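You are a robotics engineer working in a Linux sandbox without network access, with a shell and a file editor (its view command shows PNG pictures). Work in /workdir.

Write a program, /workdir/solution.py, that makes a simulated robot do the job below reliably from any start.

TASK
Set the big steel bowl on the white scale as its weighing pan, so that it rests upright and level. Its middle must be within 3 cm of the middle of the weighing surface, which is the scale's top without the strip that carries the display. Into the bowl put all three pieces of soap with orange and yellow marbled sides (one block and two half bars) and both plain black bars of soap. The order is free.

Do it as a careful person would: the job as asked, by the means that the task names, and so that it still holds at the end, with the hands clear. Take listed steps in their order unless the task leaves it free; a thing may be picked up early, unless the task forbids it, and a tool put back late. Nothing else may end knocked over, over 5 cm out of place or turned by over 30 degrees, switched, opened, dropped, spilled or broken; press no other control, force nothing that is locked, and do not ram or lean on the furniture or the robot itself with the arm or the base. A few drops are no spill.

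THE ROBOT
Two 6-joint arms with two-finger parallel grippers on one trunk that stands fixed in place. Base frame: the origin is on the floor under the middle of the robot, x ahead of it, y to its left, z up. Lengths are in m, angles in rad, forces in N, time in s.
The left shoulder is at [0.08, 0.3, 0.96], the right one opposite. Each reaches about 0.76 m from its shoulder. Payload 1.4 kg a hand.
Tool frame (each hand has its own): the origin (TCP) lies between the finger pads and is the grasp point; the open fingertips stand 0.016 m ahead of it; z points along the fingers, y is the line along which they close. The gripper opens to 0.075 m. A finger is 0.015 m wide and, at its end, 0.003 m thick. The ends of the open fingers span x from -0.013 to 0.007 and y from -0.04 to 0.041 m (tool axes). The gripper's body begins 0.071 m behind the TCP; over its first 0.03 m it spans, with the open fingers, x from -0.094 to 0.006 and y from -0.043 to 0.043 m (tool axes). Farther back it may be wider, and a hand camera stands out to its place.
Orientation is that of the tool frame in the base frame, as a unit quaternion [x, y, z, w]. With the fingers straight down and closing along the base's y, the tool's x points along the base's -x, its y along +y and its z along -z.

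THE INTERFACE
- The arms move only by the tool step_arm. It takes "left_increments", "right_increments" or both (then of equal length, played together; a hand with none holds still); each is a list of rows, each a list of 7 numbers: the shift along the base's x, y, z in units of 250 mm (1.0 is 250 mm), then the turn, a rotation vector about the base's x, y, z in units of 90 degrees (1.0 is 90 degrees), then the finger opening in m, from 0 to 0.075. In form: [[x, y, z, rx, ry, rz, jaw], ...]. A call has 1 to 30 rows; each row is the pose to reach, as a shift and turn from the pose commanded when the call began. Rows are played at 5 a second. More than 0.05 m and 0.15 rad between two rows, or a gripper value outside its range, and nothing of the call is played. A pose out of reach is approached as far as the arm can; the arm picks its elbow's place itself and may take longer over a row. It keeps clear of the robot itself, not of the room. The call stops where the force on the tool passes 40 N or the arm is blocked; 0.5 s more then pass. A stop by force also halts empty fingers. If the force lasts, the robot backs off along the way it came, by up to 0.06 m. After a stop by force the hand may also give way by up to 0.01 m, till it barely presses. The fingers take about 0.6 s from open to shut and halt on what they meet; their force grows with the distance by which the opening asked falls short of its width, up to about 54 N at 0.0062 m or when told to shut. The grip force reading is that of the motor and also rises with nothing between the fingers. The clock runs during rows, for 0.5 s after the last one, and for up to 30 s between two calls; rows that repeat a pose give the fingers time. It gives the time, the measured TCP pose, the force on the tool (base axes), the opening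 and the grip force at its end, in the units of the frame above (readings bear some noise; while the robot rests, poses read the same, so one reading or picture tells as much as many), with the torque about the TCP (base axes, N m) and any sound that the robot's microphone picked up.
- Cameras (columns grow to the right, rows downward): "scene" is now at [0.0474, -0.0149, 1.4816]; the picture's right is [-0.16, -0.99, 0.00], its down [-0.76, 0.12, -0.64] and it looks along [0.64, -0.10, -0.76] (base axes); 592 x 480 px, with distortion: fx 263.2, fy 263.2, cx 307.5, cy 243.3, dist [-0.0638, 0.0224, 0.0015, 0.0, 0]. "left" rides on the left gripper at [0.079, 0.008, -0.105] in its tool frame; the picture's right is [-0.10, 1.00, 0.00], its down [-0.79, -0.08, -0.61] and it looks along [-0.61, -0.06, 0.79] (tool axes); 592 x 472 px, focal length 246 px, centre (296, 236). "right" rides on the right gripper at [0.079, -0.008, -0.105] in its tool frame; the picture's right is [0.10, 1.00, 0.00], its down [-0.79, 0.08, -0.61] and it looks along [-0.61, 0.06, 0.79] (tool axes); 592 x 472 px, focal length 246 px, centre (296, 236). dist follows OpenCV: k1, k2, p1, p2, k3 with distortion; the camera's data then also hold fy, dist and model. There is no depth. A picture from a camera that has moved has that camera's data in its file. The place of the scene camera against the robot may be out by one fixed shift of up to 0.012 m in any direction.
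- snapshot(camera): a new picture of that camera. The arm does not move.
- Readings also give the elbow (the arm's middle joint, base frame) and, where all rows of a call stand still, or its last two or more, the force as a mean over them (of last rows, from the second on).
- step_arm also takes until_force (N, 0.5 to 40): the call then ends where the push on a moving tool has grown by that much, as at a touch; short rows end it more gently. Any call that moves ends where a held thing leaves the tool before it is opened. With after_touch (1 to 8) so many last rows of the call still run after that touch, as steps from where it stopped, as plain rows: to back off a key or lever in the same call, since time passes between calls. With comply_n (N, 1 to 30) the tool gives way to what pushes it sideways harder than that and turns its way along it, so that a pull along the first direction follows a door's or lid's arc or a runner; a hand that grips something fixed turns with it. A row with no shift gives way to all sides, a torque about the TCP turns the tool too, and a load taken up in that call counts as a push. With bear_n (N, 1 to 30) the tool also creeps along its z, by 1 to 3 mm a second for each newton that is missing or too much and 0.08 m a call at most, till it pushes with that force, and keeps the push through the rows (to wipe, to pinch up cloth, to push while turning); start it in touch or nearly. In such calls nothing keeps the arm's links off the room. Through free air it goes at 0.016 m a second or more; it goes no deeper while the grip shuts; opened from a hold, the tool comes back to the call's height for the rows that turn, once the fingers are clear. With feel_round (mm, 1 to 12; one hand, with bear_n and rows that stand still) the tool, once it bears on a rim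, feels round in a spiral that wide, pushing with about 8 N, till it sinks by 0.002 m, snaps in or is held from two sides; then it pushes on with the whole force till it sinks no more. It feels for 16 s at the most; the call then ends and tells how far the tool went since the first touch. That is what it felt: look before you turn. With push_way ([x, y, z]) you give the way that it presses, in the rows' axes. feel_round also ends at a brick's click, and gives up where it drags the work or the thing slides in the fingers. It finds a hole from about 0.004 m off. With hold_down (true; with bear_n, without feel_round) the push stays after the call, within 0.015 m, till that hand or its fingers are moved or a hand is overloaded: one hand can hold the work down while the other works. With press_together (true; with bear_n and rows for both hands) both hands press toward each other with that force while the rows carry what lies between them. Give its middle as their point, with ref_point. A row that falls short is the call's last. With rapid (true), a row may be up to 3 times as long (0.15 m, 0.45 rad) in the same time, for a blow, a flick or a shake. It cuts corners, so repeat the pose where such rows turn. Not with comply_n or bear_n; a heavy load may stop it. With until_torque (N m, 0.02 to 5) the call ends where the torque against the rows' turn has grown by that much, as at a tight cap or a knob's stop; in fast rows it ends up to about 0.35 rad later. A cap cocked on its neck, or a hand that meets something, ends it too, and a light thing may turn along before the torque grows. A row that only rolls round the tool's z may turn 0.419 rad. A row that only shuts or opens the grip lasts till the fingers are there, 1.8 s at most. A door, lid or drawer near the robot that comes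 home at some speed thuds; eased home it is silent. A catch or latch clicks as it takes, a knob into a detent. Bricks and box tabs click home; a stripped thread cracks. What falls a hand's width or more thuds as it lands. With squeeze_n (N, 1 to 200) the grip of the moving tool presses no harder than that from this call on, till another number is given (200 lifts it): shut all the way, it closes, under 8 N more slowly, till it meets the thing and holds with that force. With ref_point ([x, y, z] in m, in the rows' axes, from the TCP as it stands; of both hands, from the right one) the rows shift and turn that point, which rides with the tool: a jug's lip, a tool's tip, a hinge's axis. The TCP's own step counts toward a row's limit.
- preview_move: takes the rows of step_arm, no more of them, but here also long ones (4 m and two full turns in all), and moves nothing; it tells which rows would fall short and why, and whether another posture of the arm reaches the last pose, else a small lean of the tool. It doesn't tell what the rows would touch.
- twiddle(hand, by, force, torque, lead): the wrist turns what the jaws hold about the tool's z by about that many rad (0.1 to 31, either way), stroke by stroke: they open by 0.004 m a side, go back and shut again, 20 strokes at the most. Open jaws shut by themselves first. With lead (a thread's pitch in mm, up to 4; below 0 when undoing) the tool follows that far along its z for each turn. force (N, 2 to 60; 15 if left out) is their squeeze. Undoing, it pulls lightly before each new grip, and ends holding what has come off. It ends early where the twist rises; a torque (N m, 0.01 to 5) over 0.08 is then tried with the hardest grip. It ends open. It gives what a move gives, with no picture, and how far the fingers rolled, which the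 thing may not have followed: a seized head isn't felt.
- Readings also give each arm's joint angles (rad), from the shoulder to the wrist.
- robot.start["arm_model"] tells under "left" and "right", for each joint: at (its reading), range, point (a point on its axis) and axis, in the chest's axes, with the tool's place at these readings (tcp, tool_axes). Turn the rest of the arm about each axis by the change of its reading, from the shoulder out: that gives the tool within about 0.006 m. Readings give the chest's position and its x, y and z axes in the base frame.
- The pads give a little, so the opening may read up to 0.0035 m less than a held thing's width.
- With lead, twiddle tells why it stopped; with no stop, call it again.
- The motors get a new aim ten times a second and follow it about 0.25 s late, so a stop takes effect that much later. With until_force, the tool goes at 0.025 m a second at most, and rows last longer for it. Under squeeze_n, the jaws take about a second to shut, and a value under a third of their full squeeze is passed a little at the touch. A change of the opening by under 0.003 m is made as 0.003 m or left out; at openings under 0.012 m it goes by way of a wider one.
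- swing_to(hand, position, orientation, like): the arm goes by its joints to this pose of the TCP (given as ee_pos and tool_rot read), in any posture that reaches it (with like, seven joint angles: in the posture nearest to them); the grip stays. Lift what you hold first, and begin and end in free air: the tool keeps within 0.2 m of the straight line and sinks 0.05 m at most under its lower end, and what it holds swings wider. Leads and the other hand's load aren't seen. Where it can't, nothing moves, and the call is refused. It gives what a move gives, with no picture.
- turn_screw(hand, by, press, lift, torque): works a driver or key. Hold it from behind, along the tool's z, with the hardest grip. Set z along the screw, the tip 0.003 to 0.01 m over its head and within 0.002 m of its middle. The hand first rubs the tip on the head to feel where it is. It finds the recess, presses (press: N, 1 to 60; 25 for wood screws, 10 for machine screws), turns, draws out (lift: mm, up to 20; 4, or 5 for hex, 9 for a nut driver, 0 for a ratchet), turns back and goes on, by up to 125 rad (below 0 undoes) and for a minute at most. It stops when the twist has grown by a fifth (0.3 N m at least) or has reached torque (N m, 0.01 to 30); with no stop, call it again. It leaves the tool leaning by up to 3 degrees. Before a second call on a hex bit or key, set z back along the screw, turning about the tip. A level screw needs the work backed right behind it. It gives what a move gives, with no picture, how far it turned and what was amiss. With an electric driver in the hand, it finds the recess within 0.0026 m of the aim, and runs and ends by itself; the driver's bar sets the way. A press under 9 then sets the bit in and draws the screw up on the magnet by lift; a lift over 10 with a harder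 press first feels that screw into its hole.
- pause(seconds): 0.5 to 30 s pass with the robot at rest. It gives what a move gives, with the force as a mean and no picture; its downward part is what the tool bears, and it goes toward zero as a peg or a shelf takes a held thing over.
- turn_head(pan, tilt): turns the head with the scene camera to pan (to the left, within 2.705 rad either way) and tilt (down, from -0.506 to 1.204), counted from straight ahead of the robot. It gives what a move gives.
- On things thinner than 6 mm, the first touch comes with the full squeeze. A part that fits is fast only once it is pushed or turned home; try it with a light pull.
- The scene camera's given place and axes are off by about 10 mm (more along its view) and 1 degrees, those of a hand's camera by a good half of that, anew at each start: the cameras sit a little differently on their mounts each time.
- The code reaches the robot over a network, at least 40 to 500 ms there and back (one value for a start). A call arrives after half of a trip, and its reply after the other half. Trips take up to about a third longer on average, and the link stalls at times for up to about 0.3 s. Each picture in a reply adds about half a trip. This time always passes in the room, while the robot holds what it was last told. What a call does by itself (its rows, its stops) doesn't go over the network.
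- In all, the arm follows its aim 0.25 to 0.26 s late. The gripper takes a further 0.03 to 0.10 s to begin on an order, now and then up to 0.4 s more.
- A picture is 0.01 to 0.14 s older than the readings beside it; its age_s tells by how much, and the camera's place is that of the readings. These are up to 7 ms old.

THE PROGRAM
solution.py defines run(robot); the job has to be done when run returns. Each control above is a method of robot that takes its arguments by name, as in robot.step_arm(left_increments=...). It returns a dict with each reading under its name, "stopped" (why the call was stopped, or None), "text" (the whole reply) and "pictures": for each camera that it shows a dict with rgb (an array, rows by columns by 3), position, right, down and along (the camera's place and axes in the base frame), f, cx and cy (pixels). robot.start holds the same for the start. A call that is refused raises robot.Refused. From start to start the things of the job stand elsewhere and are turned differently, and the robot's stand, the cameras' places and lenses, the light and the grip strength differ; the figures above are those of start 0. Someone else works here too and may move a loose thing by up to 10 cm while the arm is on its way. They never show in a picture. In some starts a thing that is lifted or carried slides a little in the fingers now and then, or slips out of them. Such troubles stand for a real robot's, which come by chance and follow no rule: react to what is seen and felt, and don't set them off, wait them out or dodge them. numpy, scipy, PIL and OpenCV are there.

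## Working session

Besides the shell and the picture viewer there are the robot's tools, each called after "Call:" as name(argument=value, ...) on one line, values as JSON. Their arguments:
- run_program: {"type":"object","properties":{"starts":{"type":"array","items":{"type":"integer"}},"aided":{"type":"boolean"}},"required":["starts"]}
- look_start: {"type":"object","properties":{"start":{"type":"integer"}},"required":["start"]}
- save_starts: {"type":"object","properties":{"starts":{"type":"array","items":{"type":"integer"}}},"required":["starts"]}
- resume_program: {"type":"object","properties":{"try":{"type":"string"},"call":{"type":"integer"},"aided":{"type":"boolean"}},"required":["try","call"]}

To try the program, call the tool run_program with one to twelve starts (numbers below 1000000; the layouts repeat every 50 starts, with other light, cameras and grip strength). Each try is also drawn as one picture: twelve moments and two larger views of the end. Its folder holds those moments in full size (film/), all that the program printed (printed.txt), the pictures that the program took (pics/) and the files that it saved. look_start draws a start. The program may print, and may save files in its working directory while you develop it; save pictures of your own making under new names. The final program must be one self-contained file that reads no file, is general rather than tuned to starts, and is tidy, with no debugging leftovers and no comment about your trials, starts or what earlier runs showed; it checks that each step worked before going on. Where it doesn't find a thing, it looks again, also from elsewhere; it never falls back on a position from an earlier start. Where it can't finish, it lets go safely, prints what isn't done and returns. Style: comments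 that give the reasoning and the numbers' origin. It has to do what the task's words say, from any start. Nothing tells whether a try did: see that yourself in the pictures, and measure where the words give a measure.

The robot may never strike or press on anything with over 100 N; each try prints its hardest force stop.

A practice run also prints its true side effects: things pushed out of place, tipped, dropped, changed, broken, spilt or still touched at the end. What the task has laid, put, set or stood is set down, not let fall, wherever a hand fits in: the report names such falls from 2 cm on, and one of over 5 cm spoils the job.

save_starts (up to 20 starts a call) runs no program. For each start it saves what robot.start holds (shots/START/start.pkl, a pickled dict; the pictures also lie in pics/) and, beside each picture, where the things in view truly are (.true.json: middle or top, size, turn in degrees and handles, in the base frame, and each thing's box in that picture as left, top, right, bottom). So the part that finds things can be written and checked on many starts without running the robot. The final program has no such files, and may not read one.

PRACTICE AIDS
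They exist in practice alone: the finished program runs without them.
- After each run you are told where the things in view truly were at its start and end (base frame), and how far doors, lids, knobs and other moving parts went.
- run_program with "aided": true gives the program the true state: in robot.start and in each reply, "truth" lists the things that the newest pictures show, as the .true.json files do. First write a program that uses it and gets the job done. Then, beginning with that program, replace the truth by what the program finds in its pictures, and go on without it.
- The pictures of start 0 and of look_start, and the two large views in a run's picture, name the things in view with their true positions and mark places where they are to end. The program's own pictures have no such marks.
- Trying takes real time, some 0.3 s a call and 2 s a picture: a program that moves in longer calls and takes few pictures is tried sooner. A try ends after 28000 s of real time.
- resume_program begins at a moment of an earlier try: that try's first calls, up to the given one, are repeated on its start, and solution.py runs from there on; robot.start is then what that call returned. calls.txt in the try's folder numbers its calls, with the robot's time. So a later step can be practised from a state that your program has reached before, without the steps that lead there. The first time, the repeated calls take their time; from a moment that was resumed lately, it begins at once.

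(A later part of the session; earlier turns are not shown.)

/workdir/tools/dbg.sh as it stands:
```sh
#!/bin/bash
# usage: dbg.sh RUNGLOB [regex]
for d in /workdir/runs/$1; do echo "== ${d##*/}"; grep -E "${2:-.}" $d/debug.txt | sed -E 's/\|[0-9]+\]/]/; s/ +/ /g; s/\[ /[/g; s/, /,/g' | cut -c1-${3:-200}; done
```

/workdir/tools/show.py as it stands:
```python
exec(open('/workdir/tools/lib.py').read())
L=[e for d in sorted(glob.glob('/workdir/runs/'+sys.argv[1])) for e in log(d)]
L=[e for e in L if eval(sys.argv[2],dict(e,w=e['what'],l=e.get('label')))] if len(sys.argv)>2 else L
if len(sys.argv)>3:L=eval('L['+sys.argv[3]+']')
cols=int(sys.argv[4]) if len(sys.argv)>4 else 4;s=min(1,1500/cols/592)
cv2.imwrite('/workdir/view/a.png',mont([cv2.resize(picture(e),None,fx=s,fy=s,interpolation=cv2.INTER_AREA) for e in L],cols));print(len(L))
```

```bash
cd /workdir && tools/dbg.sh "016_start10" "." 170 | grep -v "truth"; tools/dbg.sh "016_start[02]" "SETB|station|LAY|feel|peek release |!!|miss" 170
```

```text
== 016_start10
[4] SURVEY pan [615 -133 878] yaw -1.7 front -111 bowl [61 -369 -18] half[-63,291,879]70/38 half[-63,291,917]70/38 lack[-18,144,874]90/27 lack[-18,144,900]90/27 ed b[-59,
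[4] CARRY [-158.3 -100.3 43.1]
[11] bowl 0.44[2 10 -7][-1 1 0] err [-3 -11 4] [0.8 -1.1]
[13] bowl 0.46[0 1 0][0 0 0] err [-4 -11 3] [0.5 -1.5]
[19] took 14
[20] peek took ('ste',[681,-492,924],-85.0,2)
[23] move miss [-1 0 8] lead [17 -4 35] slack 28
[36] feel 16 lags 0 -1 -1 0 0 0 2 7 11 15 side [10 2 0]
[40] station True [-2 10 0] goal [-14 0 0] [('steel mixing b',[610,-116,943],-28.0,4)]
[56] feel 15 lags -1 0 2 0 2 1 3 6 11 15 side [4 1 0]
[59] station True [-18 1 0] goal [-14 0 0] [('steel mixing b',[595,-124,943],-28.0,4)]
[60] peek release ('ste',[595,-124,943],-28.0,4)
[62] peek released ('ste',[596,-120,940],-27.0,0)
[66] SURVEY bowl [-19 10 0] half[-63,290,879]70/38 half[-63,290,917]70/38 lack[-18,144,874]90/27 lack[-18,144,900]90/27 ed b[-59,460,904]160/89
[66] GRIP marbled block rel [-4 1 31] p[553 328 935] head -20 tilt 40 bank 0 w 36 back [-0.383 0.138 0.913] cost 0.083
[69] piece 0.84[5 6 8][4 -2 -5] 0.78[23 -1 -15][1 -2 -3] err [1 2 -7] [-4. 2.5]
[72] piece 0.80[-2 0 2][-1 0 -1] err [3 1 -8] [-3. 2.6]
[75] piece 0.84[1 0 -19][0 0 0] err [2 0 11] [-2.5 2.5]
[78] took 35
[79] peek took ('mar',[545,327,905],-137.0,0)
[81] LAY p[7 29 83] head -81 tilt 48 bank 39 mid [26 30 62] back [-0.328 0.313 0.891] cost 0.081
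[85] bowl 0.27[-1 -14 25][1 -1 -2] err [2 0 11] [-2.5 2.5]
[85] SETBACK the bowl is not where it was seen ['transfer','lay','sight_bowl','check_place'] [[556,-49,1087],[252,-500,1106]]
[88] peek release ('mar',[-53,449,27],-137.0,0) believed [-42 451 27] bowl ([596,-120,940],-27.0,0)
[90] peek released ('mar',[-54,449,26],-137.0,0)
[94] SURVEY bowl [-19 10 0] half[-63,290,879]70/38 half[-63,290,917]70/38 lack[-18,145,874]90/27 lack[-18,145,900]90/27 ed b[-62,462,904]160/89
[94] GRIP marbled block rel [-3 1 30] p[551 329 935] head -20 tilt 40 bank 0 w 36 back [-0.384 0.138 0.913] cost 0.079
[97] piece 0.81[4 2 -20][2 -2 5] 0.76[15 -7 0][-1 1 -2] err [2 2 31] [-4.1 4.3]
[99] move miss [0 -1 6] lead [1 0 5] slack 108
[100] piece 0.67[16 -3 22][-2 1 -6] err [-15 3 8] [-2.4 2.8]
[103] piece 0.88[-13 5 -1][-2 -2 1] err [1 -4 9] [-0.6 5.1]
[108] took 35
[109] peek took ('mar',[543,333,904],-132.0,0)
[111] move miss [3 1 4] lead [6 1 16] slack 102
[111] LAY p[-27 -11 85] head 5 tilt 46 bank -36 mid [-25 -29 60] back [-0.365 0.221 0.904] cost 0.079
[115] move miss [-1 0 -6] lead [-1 -2 18] slack 10
[116] bowl 0.32[-5 -12 25][-2 1 0] err [4 5 -16] [1.3 4.3]
[121] move miss [6 -4 1] lead [1 -1 11] slack -6
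[122] bowl 0.45[-3 -3 5][0 1 -2] err [6 7 -22] [1.7 3.2]
[127] move miss [4 -3 10] lead [1 -2 21] slack -3
[142] feel 2 lags 0 1 3 2 2 2 5 1 4 0 2 0 2 4 side [0 0 0] above plan -15 range 18
[143] peek release ('mar',[-34,-19,63],-105.0,36) believed [-23 -29 44] bowl ([596,-120,940],-27.0,0)
[145] peek released ('mar',[8,-2,24],-30.0,90)
[147] move miss [7 -7 18] lead [-3 0 11] slack -12
[151] SURVEY bowl [-17 10 0] half[-63,290,879]70/38 half[-63,290,917]70/38 lack[-18,145,874]90/27 lack[-18,145,900]90/27
[151] GRIP marbled half bar rel [-9 -25 5] p[543 132 922] head 65 tilt 42 bank -13 w 23 back [-0.347 -0.286 0.893] cost 0.098
[154] piece 0.79[-6 0 -19][0 1 -1] err [9 7 -4] [1.8 1.9]
[157] piece 0.76[3 5 -3][0 1 0] err [6 2 -1] [1.5 1.3]
[159] piece 0.70[-3 -2 3][-1 -1 -1] err [9 3 -5] [2.9 2.2]
[165] took 22
[166] peek took ('mar',[546,160,918],-94.0,13)
[167] LAY p[-34 27 76] head -40 tilt 45 bank 0 mid [-12 12 73] back [-0.356 0.293 0.888] cost 0.075
[172] bowl 0.35[3 -2 17][1 -2 1] err [7 6 -20] [2.2 4.1]
[175] bowl 0.42[1 -1 2][0 -1 1] err [6 7 -20] [2.3 4.8]
[196] feel 0 lags 4 5 5 5 3 3 0 1 2 1 3 0 2 0 1 side [-1 -1 0] above plan -18 range 27
[197] peek release ('mar',[-8,5,64],162.0,8) believed [-3 5 59] bowl ([597,-119,940],-27.0,0)
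[199] peek released ('mar',[-8,5,62],161.0,10)
[200] move miss [-2 2 12] lead [-2 2 12] slack 11
[205] SURVEY bowl [-18 10 0] lack[-18,144,874]90/27 lack[-18,144,900]90/27 half[-61,291,879]69/38
[205] GRIP marbled half bar rel [-9 -25 5] p[545 133 884] head 69 tilt 41 bank -9 w 23 back [-0.275 -0.329 0.903] cost 0.094
[208] piece 0.94[-10 9 -22][1 1 -1] err [14 1 3] [1. 4.1]
[212] piece 0.83[4 -1 3][-1 2 1] err [8 1 -2] [2. 2.]
[216] piece 0.83[1 0 1][0 -1 -1] err [8 1 -3] [2.3 2.8]
[222] took 22
[223] peek took ('mar',[546,160,881],-90.0,9)
[224] LAY p[3 57 79] head -48 tilt 48 bank 18 mid [22 39 75] back [-0.382 0.222 0.897] cost 0.084
[229] bowl 0.38[4 -1 16][1 -2 -1] err [5 2 -20] [1.3 4.4]
[232] bowl 0.44[0 -3 5][-1 -1 0] err [6 5 -23] [2.2 5.4]
[251] feel 0 lags 4 8 6 8 7 6 9 7 9 2 3 6 3 4 6 side [-1 0 -1] above plan -15 range 23
[252] peek release ('mar',[20,36,70],151.0,21) believed [29 33 64] bowl ([597,-119,940],-27.0,0)
[254] peek released ('mar',[23,42,64],151.0,11)
[255] move miss [-7 3 8] lead [-2 1 8] slack 12
[256] move miss [1 -2 -8] lead [-1 -1 0] slack 7
[259] SURVEY bowl [-16 10 0] lack[-18,145,874]90/27 lack[-18,145,900]90/27
[259] GRIP black bar rel [0 25 8] p[597 36 909] head -77 tilt 53 bank 0 w 58 back [-0.111 0.481 0.869] cost 0.132
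[262] piece 0.65[-1 10 -13][2 1 -2] err [5 -1 -11] [0.5 4.5]
[264] move miss [-1 2 6] lead [-1 2 10] slack 20
[265] piece 0.53[0 1 3][0 -1 0] err [6 -3 -15] [0.4 5.8]
[268] piece 0.50[-2 -2 0][0 0 0] err [6 -3 -15] [0.4 5.8]
[268] SETBACK the black bar is not where it was seen ['transfer','pick','sight_piece','check_place'] [[594,52,938],[252,-500,1106]]
[272] SURVEY bowl [-16 9 0] lack[-18,145,874]90/27 lack[-18,145,900]90/27
[272] GRIP black bar rel [0 25 7] p[597 36 908] head -77 tilt 53 bank 0 w 58 back [-0.109 0.48 0.871] cost 0.132
[275] piece 0.61[0 -3 0][0 0 -2] err [6 -1 -14] [0.8 5.7]
[279] piece 0.55[-2 0 0][0 0 0] err [8 0 -15] [0.4 5.6]
[283] piece 0.51[0 0 -1][-1 0 0] err [8 -1 -13] [1. 6.]
[291] took 60
[292] peek took ('tar',[597,19,901],-80.0,0)
[294] LAY p[-9 39 100] head -45 tilt 53 bank -0 mid [2 17 91] back [-0.402 0.397 0.825] cost 0.092
[297] bowl 0.42[-1 -4 10][0 2 0] err [9 3 -23] [1. 4.6]
[300] bowl 0.43[1 0 -4][0 0 -2] err [8 3 -19] [1.5 5. ]
[320] feel 11 lags -2 -1 -1 -1 0 0 -2 -1 0 1 2 5 7 10 side [5 -3 4] above plan -1 range 34
[321] peek release ('tar',[17,16,97],-45.0,3) believed [11 10 99] bowl ([597,-119,940],-27.0,0)
[323] peek released ('tar',[9,29,76],-27.0,55)
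[328] SURVEY bowl [-16 10 0] lack[-20,143,874]91/27
[328] GRIP black bar rel [-1 27 7] p[594 36 881] head -79 tilt 46 bank 0 w 58 back [-0.062 0.298 0.953] cost 0.154
[332] piece 0.71[4 -10 -12][-1 -2 -3] err [8 10 -5] [2.6 6.5]
[336] piece 0.62[-1 -4 3][0 0 1] err [8 13 -8] [2.9 6.4]
[338] piece 0.51[0 6 4][3 0 -1] err [9 9 -14] [0.1 6.4]
[342] took 58
[343] peek took ('tar',[591,10,874],-82.0,0)
[347] move miss [-1 -2 7] lead [3 -11 24] slack 10
[347] LAY p[-58 -17 112] head -33 tilt 56 bank -6 mid [-38 -37 108] back [-0.297 0.238 0.925] cost 0.112
[351] move miss [0 1 5] lead [2 -2 19] slack 23
[352] bowl 0.44[1 -2 6][-3 1 0] err [7 9 -22] [2.7 5.2]
[355] bowl 0.44[1 3 1][0 0 1] err [6 6 -22] [2.9 5.5]
[376] feel 10 lags 2 4 6 6 8 8 9 9 8 8 8 8 8 5 6 9 12 15 side [5 -2 2] above plan -18 range 35
[377] peek release ('tar',[-21,-44,94],-34.0,16) believed [-26 -46 96] bowl ([598,-121,940],-28.0,0)
[379] peek released ('tar',[-20,-47,57],-32.0,27)
[380] move miss [-3 1 5] lead [-4 1 10] slack 27
[385] SURVEY bowl [-12 9 0] 
[385] END cpu 88
== 016_start0
[8] SETBACK the bowl is not where it was seen ['set_bowl','sight_bowl','check_place'] [[251,499,1098],[557,-509,1037]]
[29] move miss [-1 1 5] lead [14 2 28] slack 55
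[40] feel 14 lags 3 3 4 4 6 9 12 15 18 side [9 7 0]
[46] station True [-4 4 0] goal [-14 0 0] [('steel mixing b',[606,-78,942],22.0,2)]
[60] feel 13 lags 0 1 0 2 4 8 10 14 side [5 3 0]
[67] station True [-15 -3 0] goal [-14 0 0] [('steel mixing b',[595,-83,942],22.0,2)]
[68] peek release ('ste',[595,-83,942],22.0,2)
[90] LAY p[-18 40 68] head -38 tilt 43 bank 8 mid [4 28 48] back [-0.375 0.218 0.901] cost 0.055
[94] move miss [0 0 6] lead [1 -2 18] slack 12
[112] feel 9 lags 0 -4 -1 0 -1 -1 -3 -3 -3 0 2 5 8 side [6 -4 4] above plan -9 range 11
[113] peek release ('mar',[10,26,47],-100.0,62) believed [17 23 45] bowl ([594,-85,940],22.0,0)
[116] move miss [-2 -2 12] lead [-2 1 12] slack 12
[117] move miss [0 -2 -13] lead [-2 -1 -2] slack 6
[138] move miss [3 -2 5] lead [1 -1 0] slack 8
[138] LAY p[-34 28 70] head -37 tilt 41 bank -0 mid [-13 13 68] back [-0.352 0.263 0.899] cost 0.071
[160] feel 11 lags -1 -1 -3 -1 -3 1 -2 -1 -5 -2 -1 3 7 10 side [6 -3 3] above plan -10 range 19
[161] peek release ('mar',[-2,6,62],163.0,8) believed [-4 6 63] bowl ([594,-85,940],22.0,0)
[164] move miss [-2 1 5] lead [-3 1 8] slack 13
[185] move miss [0 2 -8] lead [1 8 -30] slack 45
[185] SETBACK something is in the hand's way ['transfer','pick','approach'] [[539,171,892],[250,-500,1106]]
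[206] LAY p[-55 -20 75] head -25 tilt 46 bank -16 mid [-33 -33 68] back [-0.267 0.228 0.936] cost 0.076
[230] feel 4 lags 0 -1 -2 -1 1 0 0 -1 -1 1 0 -1 1 3 side [2 -2 1] above plan -18 range 20
[231] peek release ('mar',[-35,-34,55],174.0,16) believed [-26 -40 52] bowl ([594,-85,940],22.0,0)
[234] move miss [2 1 12] lead [0 -2 8] slack 16
[236] move miss [1 -1 6] lead [1 -2 1] slack 5
[258] LAY p[-10 44 107] head -31 tilt 51 bank -1 mid [9 29 96] back [-0.404 0.255 0.879] cost 0.096
[262] move miss [-1 1 6] lead [1 -4 25] slack 23
[283] feel 11 lags 4 3 4 1 4 2 1 3 3 2 3 4 1 4 7 11 15 side [6 -5 4] above plan -13 range 39
[284] peek release ('tar',[23,23,91],-31.0,4) believed [23 18 92] bowl ([594,-85,940],22.0,0)
[287] move miss [-2 3 5] lead [-4 1 6] slack 27
[288] move miss [1 0 6] lead [-3 1 12] slack 25
[308] move miss [0 -2 6] lead [3 -3 14] slack 8
[308] LAY p[-30 41 105] head -36 tilt 44 bank 0 mid [-13 24 96] back [-0.461 0.329 0.824] cost 0.096
[333] feel 10 lags 0 1 -1 -1 -1 -1 -1 -1 -1 -2 -2 1 1 3 4 7 10 side [8 -5 6] above plan -17 range 51
[334] peek release ('tar',[5,18,95],-39.0,5) believed [8 12 93] bowl ([594,-85,940],22.0,0)
== 016_start2
[8] SETBACK the bowl is not where it was seen ['set_bowl','sight_bowl','check_place'] [[250,499,1099],[597,-422,1038]]
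[40] feel 15 lags 2 1 1 1 2 5 8 12 16 side [7 5 0]
[43] station True [-10 0 0] goal [-10 0 0] [('steel mixing b',[601,-75,941],-81.0,1)]
[44] peek release ('ste',[601,-75,941],-81.0,1)
[53] SETBACK the marbled block is not where it was seen ['transfer','pick','sight_piece','check_place'] [[515,336,1041],[251,-498,1105]]
[75] move miss [0 1 8] lead [1 -1 9] slack 10
[75] LAY p[-34 19 66] head -32 tilt 43 bank 0 mid [-15 5 46] back [-0.356 0.222 0.908] cost 0.053
[84] move miss [6 -5 6] lead [6 -2 5] slack -5
[99] feel 10 lags -1 -1 -2 -2 -3 -4 -4 -3 -1 2 5 9 side [7 -3 3] above plan -2 range 12
[100] peek release ('mar',[-7,7,48],41.0,55) believed [-6 0 49] bowl ([601,-75,940],-81.0,0)
[104] move miss [6 -6 4] lead [-3 -1 3] slack -7
[128] LAY p[-34 26 75] head -35 tilt 44 bank -0 mid [-12 13 73] back [-0.383 0.266 0.884] cost 0.074
[131] move miss [0 1 5] lead [0 -2 16] slack 12
[149] feel 11 lags 1 4 6 3 6 4 5 2 2 1 5 8 12 15 side [7 -6 5] above plan -12 range 12
[150] peek release ('mar',[-8,10,71],165.0,8) believed [-2 4 67] bowl ([601,-75,940],-81.0,0)
[153] move miss [-1 2 11] lead [-3 2 9] slack 14
[179] move miss [3 2 5] lead [4 -2 13] slack 26
[179] LAY p[4 57 80] head -49 tilt 47 bank 14 mid [22 42 76] back [-0.322 0.225 0.92 ] cost 0.081
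[203] feel 2 lags -2 1 -1 -4 1 -1 1 1 -1 1 1 -3 1 0 side [0 1 0] above plan -21 range 22
[204] peek release ('mar',[33,37,56],149.0,15) believed [31 39 57] bowl ([601,-75,940],-81.0,0)
[207] move miss [-2 1 4] lead [0 -1 5] slack 4
[208] move miss [3 -2 8] lead [-1 0 10] slack -3
[232] move miss [12 -3 4] lead [5 -5 16] slack -9
[232] LAY p[-46 -3 105] head -46 tilt 52 bank 1 mid [-31 -23 99] back [-0.395 0.398 0.828] cost 0.099
[236] move miss [0 1 5] lead [2 -4 19] slack 20
[257] feel 9 lags -4 -6 -4 -4 -5 -4 -4 -4 -2 0 1 3 5 side [7 -2 4] above plan -10 range 27
[258] peek release ('tar',[-15,-23,96],-47.0,2) believed [-19 -30 96] bowl ([600,-74,940],-80.0,0)
[288] move miss [4 -5 -2] lead [2 -8 13] slack -5
[288] LAY p[-36 40 106] head -37 tilt 47 bank 3 mid [-17 23 100] back [-0.459 0.318 0.83 ] cost 0.102
[313] feel 12 lags 2 4 2 2 -1 -1 -1 -1 -1 3 5 8 11 14 side [7 -4 5] above plan -10 range 39
[314] peek release ('tar',[-9,26,101],-40.0,6) believed [-6 17 98] bowl ([601,-77,940],-81.0,0)
[317] move miss [-3 0 5] lead [-3 -1 5] slack 22
```

```bash
cd /workdir && cat > /tmp/t15.py <<'EOF'
import pickle,glob,numpy as np,cv2
np.set_printoptions(precision=0,suppress=True,linewidth=200)
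for f in sorted(glob.glob('/workdir/runs/016*/moves.pkl')):
    M,PL=pickle.load(open(f,'rb'));print(f)
    for side in(1,-1):
        P=[p for p in PL if p[0]==side and (side==1 or not p[3])]
        c=np.array([p[1] for p in P]);r=np.array([p[2] for p in P]);lead=(c-r)[1:]*1e3;d=np.diff(r,axis=0)*1e3;ok=np.array([not p[4] for p in P])[1:]
        for j in range(6):
            up,dn=(d[:,j]>3)&ok,(d[:,j]<-3)&ok
            print(side,j,'up',np.percentile(lead[up,j],[10,50,90]),'down',np.percentile(lead[dn,j],[10,50,90]),up.sum(),dn.sum(),end=' | ' if j%2==0 else '\n')
EOF
python /tmp/t15.py
```

```text
/workdir/runs/016_start0/moves.pkl
1 0 up [2. 4. 7.] down [-7. -5. -4.] 32 38 | 1 1 up [-9.  5. 14.] down [-30. -16.  -1.] 47 48
1 2 up [-6.  7. 23.] down [-14.   3.  23.] 72 45 | 1 3 up [-22.  -5.   6.] down [-36. -11.   2.] 46 73
1 4 up [-0.  7. 12.] down [-10.  -5.   0.] 33 39 | 1 5 up [-2.  2.  6.] down [-12.  -6.  -1.] 47 34
-1 0 up [3. 5. 6.] down [-4. -4. -3.] 7 4 | -1 1 up [10. 14. 17.] down [-19. -11.  -0.] 7 6
-1 2 up [-4.  1. 11.] down [-16.  -7.  -4.] 10 5 | -1 3 up [-18.  -2.   9.] down [-10.  -6.  -3.] 5 10
-1 4 up [-2.  4.  8.] down [-7. -3.  1.] 5 6 | -1 5 up [-1.  6.  7.] down [-8. -6. -2.] 7 4
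/workdir/runs/016_start10/moves.pkl
1 0 up [-0.  3.  6.] down [-3. -2.  0.] 37 45 | 1 1 up [-19.   4.  15.] down [-29. -17.   0.] 60 72
1 2 up [-11.   7.  22.] down [-22.  -6.  24.] 94 56 | 1 3 up [-28.  -7.  13.] down [-40. -14.   1.] 58 98
1 4 up [-3.  4.  9.] down [-10.  -5.   0.] 41 59 | 1 5 up [-1.  4.  9.] down [-10.  -4.   1.] 58 45
-1 0 up [-1.  4.  5.] down [-3. -2. -2.] 6 2 | -1 1 up [ 5. 12. 14.] down [-12.   1.   6.] 4 5
-1 2 up [-9. -4.  8.] down [-14.  -7.   2.] 11 4 | -1 3 up [-10.   7.   9.] down [-16. -10.   4.] 5 8
-1 4 up [-2.  9. 15.] down [-9. -6. -2.] 3 7 | -1 5 up [ 4.  7. 10.] down [-4.  3. 12.] 6 4
/workdir/runs/016_start2/moves.pkl
1 0 up [-0.  3.  6.] down [-7. -5. -3.] 33 37 | 1 1 up [-26.   3.  19.] down [-29. -13.   2.] 60 55
1 2 up [-16.   5.  18.] down [-25.   9.  50.] 71 61 | 1 3 up [-36. -12.   3.] down [-38. -11.   2.] 62 72
1 4 up [-7.  3. 10.] down [-9. -4.  3.] 29 41 | 1 5 up [-3.  1.  6.] down [-11.  -7.   1.] 46 39
-1 0 up [2. 5. 6.] down [-4. -4.  2.] 7 7 | -1 1 up [-24.   8.  10.] down [-18.  -7.   7.] 3 7
-1 2 up [-4.  5. 13.] down [-19.   0.  40.] 10 6 | -1 3 up [-23.  -7.   6.] down [-12.  -8.  -0.] 7 11
-1 4 up [-0.  1.  3.] down [-9. -5.  2.] 6 6 | -1 5 up [-4.  1.  5.] down [-6. -1.  3.] 5 8
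```

```bash
cd /workdir && python tools/show.py "016_start10" "call in (69,72,75,97,100,103,85,116,262,265,268,338)" ":" 4
```

```text
12
```

View /workdir/view/a.png

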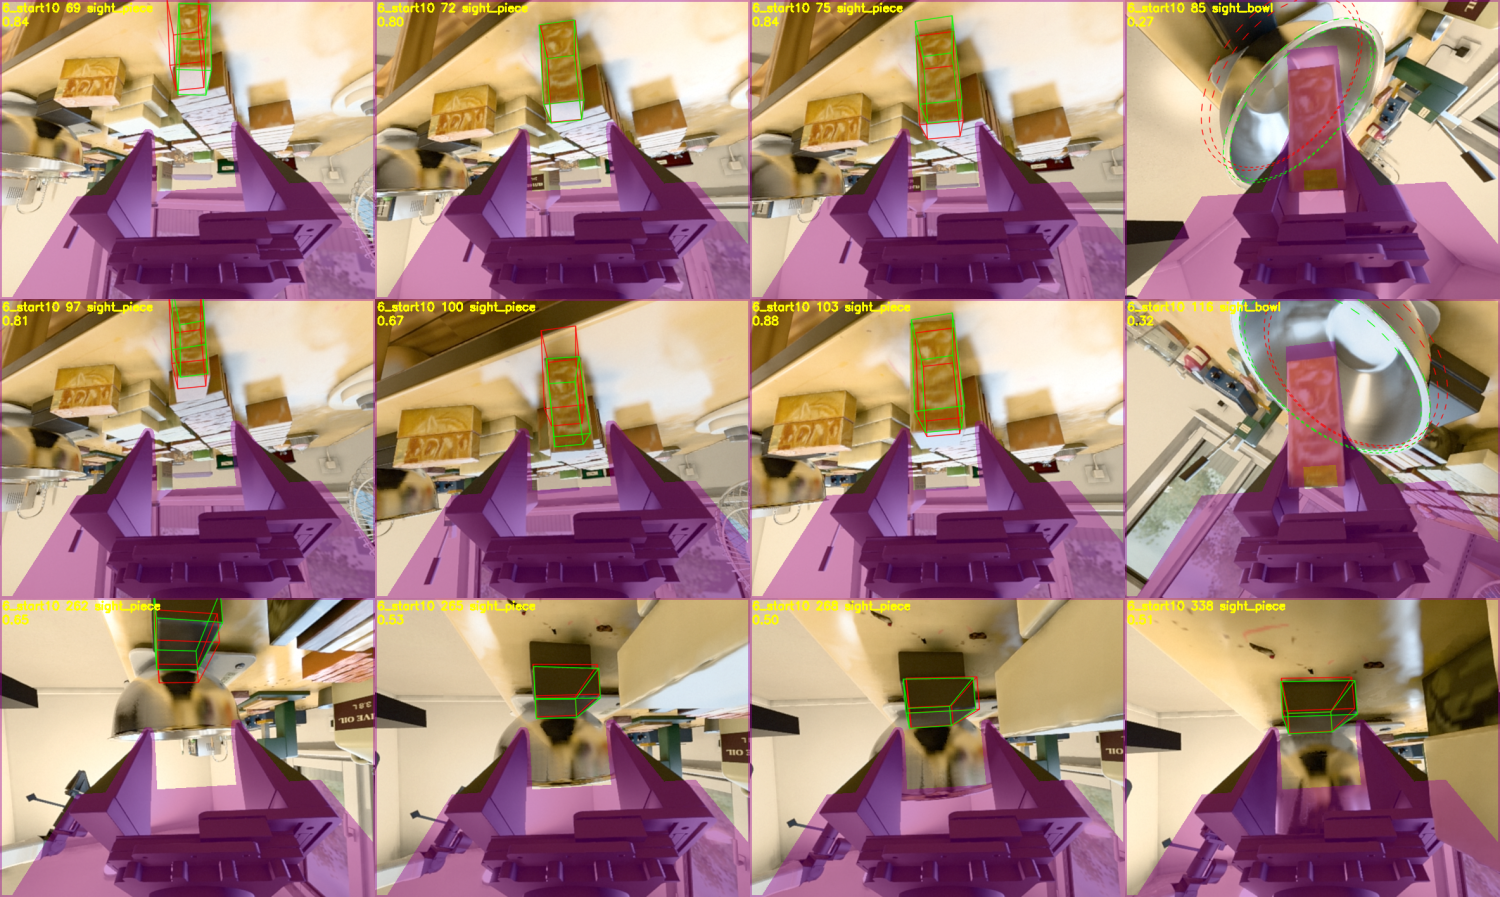

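```bash
cd /workdir && ls && wc -l src/*.py && cat src/p1.py
```

```text
dev
exp
mk.sh
pics
runs
shots
solution.py
src
start0
tools
view
  166 src/p1.py
  293 src/p2.py
  306 src/p3.py
  228 src/p4.py
  277 src/p5.py
 1270 total
"""Set the steel bowl on the scale and lay the marbled and the black soap into it.

The head camera finds the things by matching their outlines and colours. The right hand
carries the bowl by its rim; the soap is then moved piece by piece. The arms are soft and read
some degrees off, so each hand looks with its own camera before it grips or enters the bowl,
and it feels a set-down from how the arm falls behind its command. The bench is looked over
again after every step, so whatever was moved or has slipped is taken from where it then lies.

Lengths are in m and angles in rad, in the base frame. A pose is a pair (position, axes).
Most functions take whole stacks of candidates along their leading dimensions.
"""
import itertools

import cv2
import numpy as np
from scipy.spatial.transform import Rotation

# Sizes of the furniture and the things, measured on them.
BENCH = 0.86                                   # height of the bench top
STOCK_FROM, STOCK_HEIGHT = 0.098, 0.085        # other soap fills the bench behind a front strip
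SCALE = np.array([0.22, 0.17, 0.018])
DISPLAY_STRIP = 0.036                          # along one short side of the scale's top
RIM_HEIGHT, RIM_OUTER, RIM_INNER = 0.124, 0.129, 0.1225
BOWL_R = np.array([0, 0.05, 0.07, 0.084, 0.101, 0.111, 0.117, 0.12, 0.129])    # wall profile
BOWL_Z = np.array([0, 0.0001, 0.012, 0.025, 0.05, 0.075, 0.1, 0.122, 0.124])
SOAP = {'marbled block': (0.089, 0.044, 0.036),                                # longest side first
        'marbled half bar': (0.091, 0.038, 0.023),
        'black bar': (0.088, 0.058, 0.027)}
WANTED = {'marbled block': 1, 'marbled half bar': 2, 'black bar': 2}

OPEN = 0.075
UP = np.array([0.0, 0.0, 1.0])
FINGERS_DOWN = np.diag([-1.0, 1.0, -1.0])
CORNERS = np.array(list(itertools.product((-0.5, 0.5), repeat=3)))
RANDOM = np.random.default_rng(0)


class Setback(Exception):
    """A step did not go as it should; the bench has to be looked at afresh."""


# ------------------------------------------------------------------------------- geometry

def rotation(vector):
    return Rotation.from_rotvec(vector).as_matrix()


def turn_between(first, second):
    """The rotation vector that takes the first axes to the second."""
    return Rotation.from_matrix(second @ np.swapaxes(first, -1, -2)).as_rotvec()


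def about(axis, angle):
    """Rotation about the x, y or z axis (0, 1 or 2)."""
    i, j = (axis + 1) % 3, (axis + 2) % 3
    matrix = np.zeros(np.shape(angle) + (3, 3))
    matrix[..., axis, axis] = 1
    matrix[..., i, i] = matrix[..., j, j] = np.cos(angle)
    matrix[..., j, i] = np.sin(angle)
    matrix[..., i, j] = -np.sin(angle)
    return matrix


def hand_axes(heading, tilt, bank=0.0):
    """Fingers down, then tilted towards the heading; bank tips the line they close along."""
    return about(2, heading) @ about(0, bank) @ about(1, -tilt) @ FINGERS_DOWN


def vector(x, y, z):
    return np.stack(np.broadcast_arrays(x, y, z), -1).astype(float)


def length(vectors):
    return np.sqrt(np.einsum('...i,...i', vectors, vectors))


def placed(points, position, axes):
    """Points of a body, in the frame in which the body has this pose."""
    return points @ np.swapaxes(axes, -1, -2) + position[..., None, :]


def short_of(wanted, value):
    return np.maximum(0, wanted - value)


def minimise(cost, mean, spread, rounds=14, batch=200):
    """Cross-entropy search: the costs here are cheap in batches but have kinks and side minima."""
    mean = np.array(mean, float)
    best, covariance = mean, np.diag(np.square(spread))
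    for _ in range(rounds):
        trials = RANDOM.multivariate_normal(mean, covariance, batch, check_valid='ignore')
        trials[0], trials[1] = best, mean
        costs = cost(trials)
        elite = trials[np.argsort(costs)[:batch // 10]]
        covariance = 0.25 * covariance + 0.75 * (elite - mean).T @ (elite - mean) / len(elite)
        best, mean = elite[0], elite.mean(0)
    return best, costs.min()


class Box:
    """A cuboid that rests on a level face. Its size is given along its own axes."""

    def __init__(self, kind, centre, yaw, size):
        self.kind, self.yaw = kind, yaw
        self.centre, self.size = np.array(centre, float), np.array(size, float)

    @property
    def axes(self):
        return about(2, self.yaw)

    @property
    def bottom(self):
        return self.centre[2] - self.size[2] / 2

    @property
    def top(self):
        return self.centre[2] + self.size[2] / 2

    def corners(self):
        return placed(CORNERS * self.size, self.centre, self.axes)

    def skin(self):
        """Points on its faces, at most about 15 mm apart."""
        steps = [np.linspace(-0.5, 0.5, int(np.ceil(side / 0.015)) + 1) for side in self.size]
        grid = np.array(list(itertools.product(*steps)))
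        return placed(grid[abs(grid).max(1) > 0.49] * self.size, self.centre, self.axes)

    def gap(self, points):
        """Distance of points from it, below zero inside."""
        over = abs((points - self.centre) @ self.axes) - self.size / 2
        deepest = np.maximum(np.maximum(over[..., 0], over[..., 1]), over[..., 2])
        return length(np.maximum(over, 0)) + np.minimum(deepest, 0)


def wall_table():
    """Distance from the bowl's wall, by radius and height, in steps of 2 mm."""
    along = np.linspace(0, len(BOWL_R) - 1, 250)
    wall_r, wall_z = (np.interp(along, range(len(part)), part) for part in (BOWL_R, BOWL_Z))
    r, z = np.mgrid[0:0.2:0.002, -0.03:0.2:0.002]
    return np.hypot(r[..., None] - wall_r, z[..., None] - wall_z).min(-1) - 0.003


class Bowl:
    WALL = wall_table()

    def __init__(self, foot):
        self.foot = np.array(foot, float)

    def gap(self, points):
        local = points - self.foot
        i = np.hypot(local[..., 0], local[..., 1]) / 0.002 + 0.5
        j = (local[..., 2] + 0.03) / 0.002 + 0.5
        rows, columns = self.WALL.shape
        return self.WALL[np.minimum(i, rows - 1).astype(int), np.clip(j, 0, columns - 1).astype(int)]

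    def above_floor(self, points):
        """Height of points over the bowl's inside, which lies 3 to 4 mm within the profile."""
        local = points - self.foot
        r = np.hypot(local[..., 0], local[..., 1]) + 0.004
        return local[..., 2] - 0.003 - np.interp(r, BOWL_R, BOWL_Z)

    def skin(self):
        angle = np.linspace(0, 2 * np.pi, 36, endpoint=False)[:, None]
        return vector(BOWL_R * np.cos(angle), BOWL_R * np.sin(angle), BOWL_Z).reshape(-1, 3) + self.foot
```

```bash
cd /workdir && cat src/p2.py
```

```text
# --------------------------------------------------------------------------------- vision

def ramp(value, low, high):
    return np.clip((value - low) / (high - low), 0, 1)


class View:
    """A picture with its camera, its edges by direction, and what its colours could be."""
    WAYS = 12                                                 # edge directions, 15 degrees apart

    def __init__(self, picture, position=None, axes=None):
        given = np.array([picture[name] for name in ('right', 'down', 'along')]).T
        self.position = np.array(picture['position']) if position is None else position
        self.axes = given if axes is None else axes
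        self.focal = np.array([picture['f'], picture.get('fy', picture['f'])])
        self.middle = np.array([picture['cx'], picture['cy']])
        rgb = np.ascontiguousarray(picture['rgb'], np.float32) / 255
        if 'dist' in picture:
            lens = np.vstack([np.c_[np.diag(self.focal), self.middle], UP])
            rgb = cv2.undistort(rgb, lens, np.array(picture['dist'], float))
        self.rgb = rgb
        self.seen = np.pad(np.ones(np.subtract(rgb.shape[:2], 6), np.float32), 3)
        self.edges = {0: self.find_edges()}
        self.colours = {}

    def find_edges(self):
        # The square root lifts the faint edges of the black bars.
        smooth = cv2.GaussianBlur(np.sqrt(self.rgb + 0.004), (0, 0), 0.7)
        gx, gy = (cv2.Sobel(smooth, cv2.CV_32F, *order) / 8 for order in ((1, 0), (0, 1)))
        xx, xy, yy = (cv2.GaussianBlur(product.sum(2), (0, 0), 0.5) for product in (gx * gx, gx * gy, gy * gy))
        # Dividing by the strongest response nearby makes faint and strong edges count alike
        # and keeps their crests sharp; 0.012 is what the grain of a picture gives.
        norm = 0.55 * cv2.dilate(np.sqrt(xx + yy), np.ones((5, 5))) + 0.012 * 0.55
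        ways = np.arange(self.WAYS) * 2 * np.pi / self.WAYS
        return np.array([np.sqrt(np.maximum(0, (xx - yy) * np.cos(way) + 2 * xy * np.sin(way) - 0.7 * (xx + yy)))
                         / norm for way in ways], np.float32)

    def judge_colours(self, bench_points):
        """Rate each pixel as marbled, black or white, against the bare bench in this very light."""
        rgb = cv2.GaussianBlur(self.rgb, (0, 0), 0.7) + 0.03
        red, green, blue = np.log(rgb).transpose(2, 0, 1)
        pixels = self.pixels(bench_points[None])
        usable = self.at(self.seen, pixels) > 0.5
        if usable.sum() < 20:
            pixels, usable = self.middle * RANDOM.uniform(0, 2, (1, 500, 2)), np.ones((1, 500), bool)
        warm, bright = red - blue, red - np.percentile(self.at(red, pixels)[usable], 60)
        warmer = warm - np.clip(np.median(self.at(warm, pixels)[usable]), 0.3, 0.8)
        pink = red - green - 0.27 * warm                       # zero for the bench in sun and shade alike
        self.colours = {
            # Shadows on the bench and the clay bars are as deep an orange as the marbling, but darker.
            'marbled': ramp(warmer + 0.8 * np.minimum(bright, 0), 0.08, 0.32) * ramp(bright, -0.7, -0.45),
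            'crust': ramp(pink, 0.025, 0.06) * ramp(bright, -0.35, -0.2) * ramp(warmer, 0.05, -0.1),
            # The black bars' tops shine blue-grey; their sides are very dark and tinted by the bench.
            'black': np.maximum(ramp(warm, 0.3, 0.1) * ramp(bright, -0.25, -0.55),
                                ramp(warm, 0.9, 0.6) * ramp(bright, -1.1, -1.4)),
            'dark': ramp(bright, -0.35, -0.75),
            'white': ramp(abs(warm), 0.22, 0.1) * ramp(bright, -0.3, -0.1)}

    def pixels(self, points):
        local = (points - self.position) @ self.axes
        return local[..., :2] / np.maximum(local[..., 2:], 0.01) * self.focal + self.middle

    @staticmethod
    def at(image, pixels):
        return cv2.remap(image.astype(np.float32, copy=False), pixels.astype(np.float32), None, cv2.INTER_LINEAR)

    def outline(self, points, margin):
        """A mask of the pixels that a convex body covers."""
        mask = np.zeros(self.seen.shape, np.uint8)
        cv2.fillConvexPoly(mask, cv2.convexHull(np.round(self.pixels(points)).astype(np.int32)), 1)
        return cv2.dilate(mask, np.ones((2 * margin + 1,) * 2, np.uint8)) > 0

    def hide(self, points, margin):
        self.seen[self.outline(points, margin)] = 0

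    def along(self, first, second, blur):
        """Edge strength along short pieces of line, and whether each piece is in sight."""
        if blur not in self.edges:
            widen = np.ones((2 * blur - 1,) * 2, np.uint8)
            self.edges[blur] = np.array([cv2.GaussianBlur(cv2.dilate(way, widen), (0, 0), blur)
                                         for way in self.edges[0]])
        first, second = self.pixels(first), self.pixels(second)
        step, pixels = second - first, (first + second) / 2
        way = np.round(np.arctan2(step[..., 0], -step[..., 1]) * self.WAYS / np.pi) % self.WAYS
        seen = self.at(self.seen, pixels)
        rows, columns = self.seen.shape
        pixels[..., 1] += way * rows
        return self.at(self.edges[blur].reshape(-1, columns), pixels) * seen, seen


def weighted(values, weights, doubt=0.0):
    """Weighted mean; doubt adds weight that counts as zero, so a sliver in sight proves little."""
    return (values * weights).sum(-1) / (weights.sum(-1) + doubt + 1e-12)


def unit_box():
    """Pieces of the edges and points of the faces of a unit cube, with the faces they belong to."""
    normals = np.vstack([np.eye(3), -np.eye(3)])
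    edges, faces = [], []
    for a, b in itertools.combinations(range(6), 2):
        way = abs(np.cross(normals[a], normals[b]))
        if way.any():
            edges += [((normals[a] + normals[b]) / 2 + t * way, way, a, b) for t in np.linspace(-0.38, 0.38, 8)]
    for a, s, t in itertools.product(range(6), (-0.3, 0, 0.3), (-0.3, 0, 0.3)):
        faces.append((normals[a] / 2 + s * normals[(a + 1) % 3] + t * normals[(a + 2) % 3], a))
    return [normals] + [np.array(column) for rows in (edges, faces) for column in zip(*rows)]


NORMALS, EDGE_AT, EDGE_WAY, EDGE_FACE_A, EDGE_FACE_B, FACE_AT, FACE_OF = unit_box()


def match_box(view, colour, centre, axes, size, blur):
    """How well a box at each pose fits: its edges, and its colour inside and just around it."""
    eye = np.einsum('ni,nij->nj', view.position - centre, axes)
    facing = (eye @ NORMALS.T - np.tile(size, 2) / 2) / length(eye)[:, None]
    a, b = facing[:, EDGE_FACE_A] > 0, facing[:, EDGE_FACE_B] > 0
    share = (EDGE_WAY @ size) * np.sqrt(1.01 - np.square(eye / length(eye)[:, None] @ EDGE_WAY.T))
    ends = [placed((EDGE_AT + end * EDGE_WAY) * size, centre, axes) for end in (-0.02, 0.02)]
    strength, seen = view.along(*ends, blur)
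    edges = weighted(strength, share * (a | b) * seen, 0.1 * (share * (a | b)).sum(1))
    area = np.maximum(facing, 0)[:, FACE_OF] / size[FACE_OF % 3]
    pixels = view.pixels(placed(FACE_AT * size, centre, axes))
    fitting = view.at(view.colours[colour], pixels)
    if colour == 'marbled':                                    # one face may be the pink crust, mostly the top
        fitting = np.maximum(fitting, view.at(view.colours['crust'], pixels) * np.where(FACE_OF == 2, 0.9, 0.4))
    inside = weighted(fitting, area * view.at(view.seen, pixels), 0.1 * area.sum(1))
    pixels = view.pixels(placed(EDGE_AT * (size + 0.012), centre, axes))
    around = weighted(view.at(view.colours[colour], pixels), share * (a ^ b) * view.at(view.seen, pixels))
    return edges, inside, around


def box_score(*arguments):
    edges, inside, around = match_box(*arguments)
    return edges + 0.5 * (inside - around)


def rim_score(view, centre, axes, blur):
    """How well the two circles of the bowl's lip fit, for each pose of the rim's middle."""
    angle = np.linspace(0, 2 * np.pi, 90, endpoint=False)[:, None]
    radius, height = np.array([RIM_OUTER, RIM_INNER]), np.array([0, -0.0015])
    ends = [placed(vector(radius * np.cos(angle + end), radius * np.sin(angle + end), height).reshape(-1, 3),
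                   centre, axes) for end in (-0.01, 0.01)]
    strength, seen = view.along(*ends, blur)
    near = np.sqrt(length(view.pixels(ends[0]) - view.pixels(ends[1])))     # the near part tells more
    return weighted(strength, seen * near, doubt=15)


def in_batches(score, trials):
    return np.concatenate([score(trials[at:at + 2000]) for at in range(0, len(trials), 2000)])


def bench_grid(front, depth, step):
    """Places on the bench from its front edge back, over the width that the arms can reach."""
    x, y = np.mgrid[front:front + depth:step, -0.75:0.8:step]
    return vector(x, y, BENCH).reshape(-1, 3)


def find_front(view):
    """The x of the bench's front edge: the long line with the lit top behind it and shade before."""
    x, y = np.meshgrid(np.arange(0.25, 0.7, 0.002), np.arange(-0.45, 0.55, 0.01), indexing='ij')
    strength, seen = view.along(vector(x, y - 0.002, BENCH), vector(x, y + 0.002, BENCH), 1)
    top, side = (view.at(view.rgb[..., 1], view.pixels(vector(x + step, y, BENCH))) for step in (0.008, -0.008))
    score = weighted(strength * (top - side), seen, doubt=20)
    return x[score.argmax(), 0] if score.max() > 0.04 else None


def refine_box(view, colour, box, spread=0.004):
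    """Slide and turn a box on its support till it fits best; gives the box and its score."""
    def cost(trials):
        return -box_score(view, colour, vector(*trials.T[:2], box.centre[2]), about(2, trials[:, 2]), box.size, 0)
    best, lowest = minimise(cost, [*box.centre[:2], box.yaw], [spread, spread, 0.008 / box.size[:2].max()], 8, 100)
    return Box(box.kind, [*best[:2], box.centre[2]], best[2], box.size), -lowest


def search_box(view, colour, size, places, tries=3):
    """The best fits of a box that stands on one of these places, turned in any way."""
    centres = places + UP * size[2] / 2
    patch = cv2.blur(np.maximum(view.colours[colour], 1 - view.seen), (7, 7))
    centres = centres[view.at(patch, view.pixels(centres[:, None]))[:, 0] > 0.3]
    if not len(centres):
        return []
    yaws = np.arange(0, np.pi, np.pi / 12)
    trials = np.c_[np.repeat(centres, len(yaws), 0), np.tile(yaws, len(centres))]
    scores = in_batches(lambda some: box_score(view, colour, some[:, :3], about(2, some[:, 3]), size, 1), trials)
    found = []
    for _ in range(tries):
        best = trials[scores.argmax()]
        found.append(refine_box(view, colour, Box(colour, best[:3], best[3], size)))
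        scores[length(trials[:, :3] - best[:3]) < 0.03] = -1
    return found


PLATE = np.array([*SCALE[:2], 0.002])                          # of the scale only its top shows


def refine_scale(view, scale, spread=0.004):
    plate, score = refine_box(view, 'white', Box('scale', scale.centre + UP * SCALE[2] / 2, scale.yaw, PLATE), spread)
    return Box('scale', plate.centre - UP * SCALE[2] / 2, plate.yaw, SCALE), score


def find_scale(view, front):
    """The scale, with its x axis towards the display; None if it isn't in sight."""
    found = search_box(view, 'white', PLATE, bench_grid(front + 0.07, 0.2, 0.008) + UP * (SCALE[2] - 0.001), 8)
    plate, score = max(found, key=lambda fit: fit[1], default=(None, 0))
    if score < 0.6:
        return None
    # The display and its key darken one end of the top more than the maker's name does the other.
    x, y = np.mgrid[0.07:0.1:0.002, -0.07:0.07:0.002]
    ends = [view.at(view.rgb[..., 0], view.pixels(placed(vector(way * x, y, 0), plate.centre, plate.axes)))
            for way in (1, -1)]
    reverse = np.argmax([np.mean(np.percentile(end, 80) - end) for end in ends])
    return Box('scale', plate.centre - UP * SCALE[2] / 2, plate.yaw + np.pi * reverse, SCALE)


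def refine_bowl(view, foot, spread=0.004):
    best, lowest = minimise(lambda some: -rim_score(view, vector(*some.T, foot[2] + RIM_HEIGHT), np.eye(3), 0),
                            foot[:2], [spread] * 2, 6, 100)
    return Bowl([*best, foot[2]]), -lowest


def find_bowl(view, room):
    """The bowl, standing on the bench or the scale; None if it isn't in sight."""
    feet = bench_grid(room.front, 0.36, 0.006)
    feet[:, 2] = room.level_at(feet)
    angle = np.linspace(-2, 2, 16)
    wall = vector(0.105 * np.cos(angle), 0.105 * np.sin(angle), RIM_HEIGHT)

    def score(some):
        # The wall mirrors the dim room, which tells the bowl from other round things.
        dark = view.at(view.colours['dark'], view.pixels(some[:, None] + wall)).mean(1)
        return rim_score(view, some + UP * RIM_HEIGHT, np.eye(3), 1) + 0.15 * dark

    bowl, fit = refine_bowl(view, feet[in_batches(score, feet).argmax()])
    return bowl if fit > 0.25 else None


def range_error(view, scale, bowl):
    """The camera's error along its view, from how large the scale and the bowl look."""
    position, sight = view.position, (scale.centre - view.position) / length(scale.centre - view.position)
    shifts = np.linspace(-0.042, 0.042, 15)
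    scores = []
    for shift in shifts:
        view.position = position + shift * sight
        scores.append(0.5 * refine_scale(view, scale)[1] + refine_bowl(view, bowl.foot, 0.008)[1] - 15 * shift ** 2)
    view.position = position
    return shifts[np.convolve(scores, (1, 2, 1), 'same').argmax()] * sight


def resting_ways(kind):
    """How a piece may rest, alone or stacked on its like: the size that shows, the count, and a
    discount on its score for the ways that it would seldom come to."""
    long, wide, thin = SOAP[kind]
    return {'marbled block': [((wide, thin, long), 1, 0), ((long, wide, thin), 1, 0.03), ((long, thin, wide), 1, 0.05)],
            'marbled half bar': [((long, thin, 2 * wide), 2, 0), ((long, thin, wide), 1, 0),
                                 ((long, wide, thin), 1, 0.02), ((wide, thin, long), 1, 0.15)],
            'black bar': [((long, wide, 2 * thin), 2, 0), ((long, wide, thin), 1, 0),
                          ((long, thin, wide), 1, 0.05), ((wide, thin, long), 1, 0.1)]}[kind]


def colour_of(kind):
    return kind.split()[0]


def find_pieces(view, room, missing):
    """The set of boxes that best explains the picture, with no more of a kind than are missing."""
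    places = bench_grid(room.front + 0.005, 0.26, 0.006)
    places[:, 2] = room.level_at(places)
    fits = []
    for kind in missing:
        for size, count, discount in resting_ways(kind):
            if count <= missing[kind]:
                for box, score in search_box(view, colour_of(kind), np.array(size), places, 5):
                    # True fits score 0.6 to 0.95. Soap in the stock reaches 0.65, hence the doubt there.
                    doubt = np.clip(box.centre[0] - room.front - STOCK_FROM, 0, 0.1) * 1.5
                    worth = (score - discount - doubt - 0.53) * count
                    if worth > 0:
                        fits.append((worth, kind, count, box, view.outline(box.corners(), 0)))
    fits = sorted(fits, key=lambda fit: -fit[0])[:40]
    clash = [[(a[4] & b[4]).sum() > 0.35 * min(a[4].sum(), b[4].sum()) or a[3].gap(b[3].centre) < 0.005
              for a in fits] for b in fits]

    def best_set(chosen, left):
        options = [(sum(fits[i][0] for i in chosen), chosen)]
        for i in range(chosen[-1] + 1 if chosen else 0, len(fits)):
            _, kind, count = fits[i][:3]
            if count <= left[kind] and not any(clash[i][j] for j in chosen):
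                options.append(best_set(chosen + [i], {**left, kind: left[kind] - count}))
        return max(options)

    return [Box(kind, box.centre + UP * box.size[2] * ((level + 0.5) / count - 0.5), box.yaw, box.size / (1, 1, count))
            for _, kind, count, box, _ in (fits[i] for i in best_set([], missing)[1]) for level in range(count)]
```

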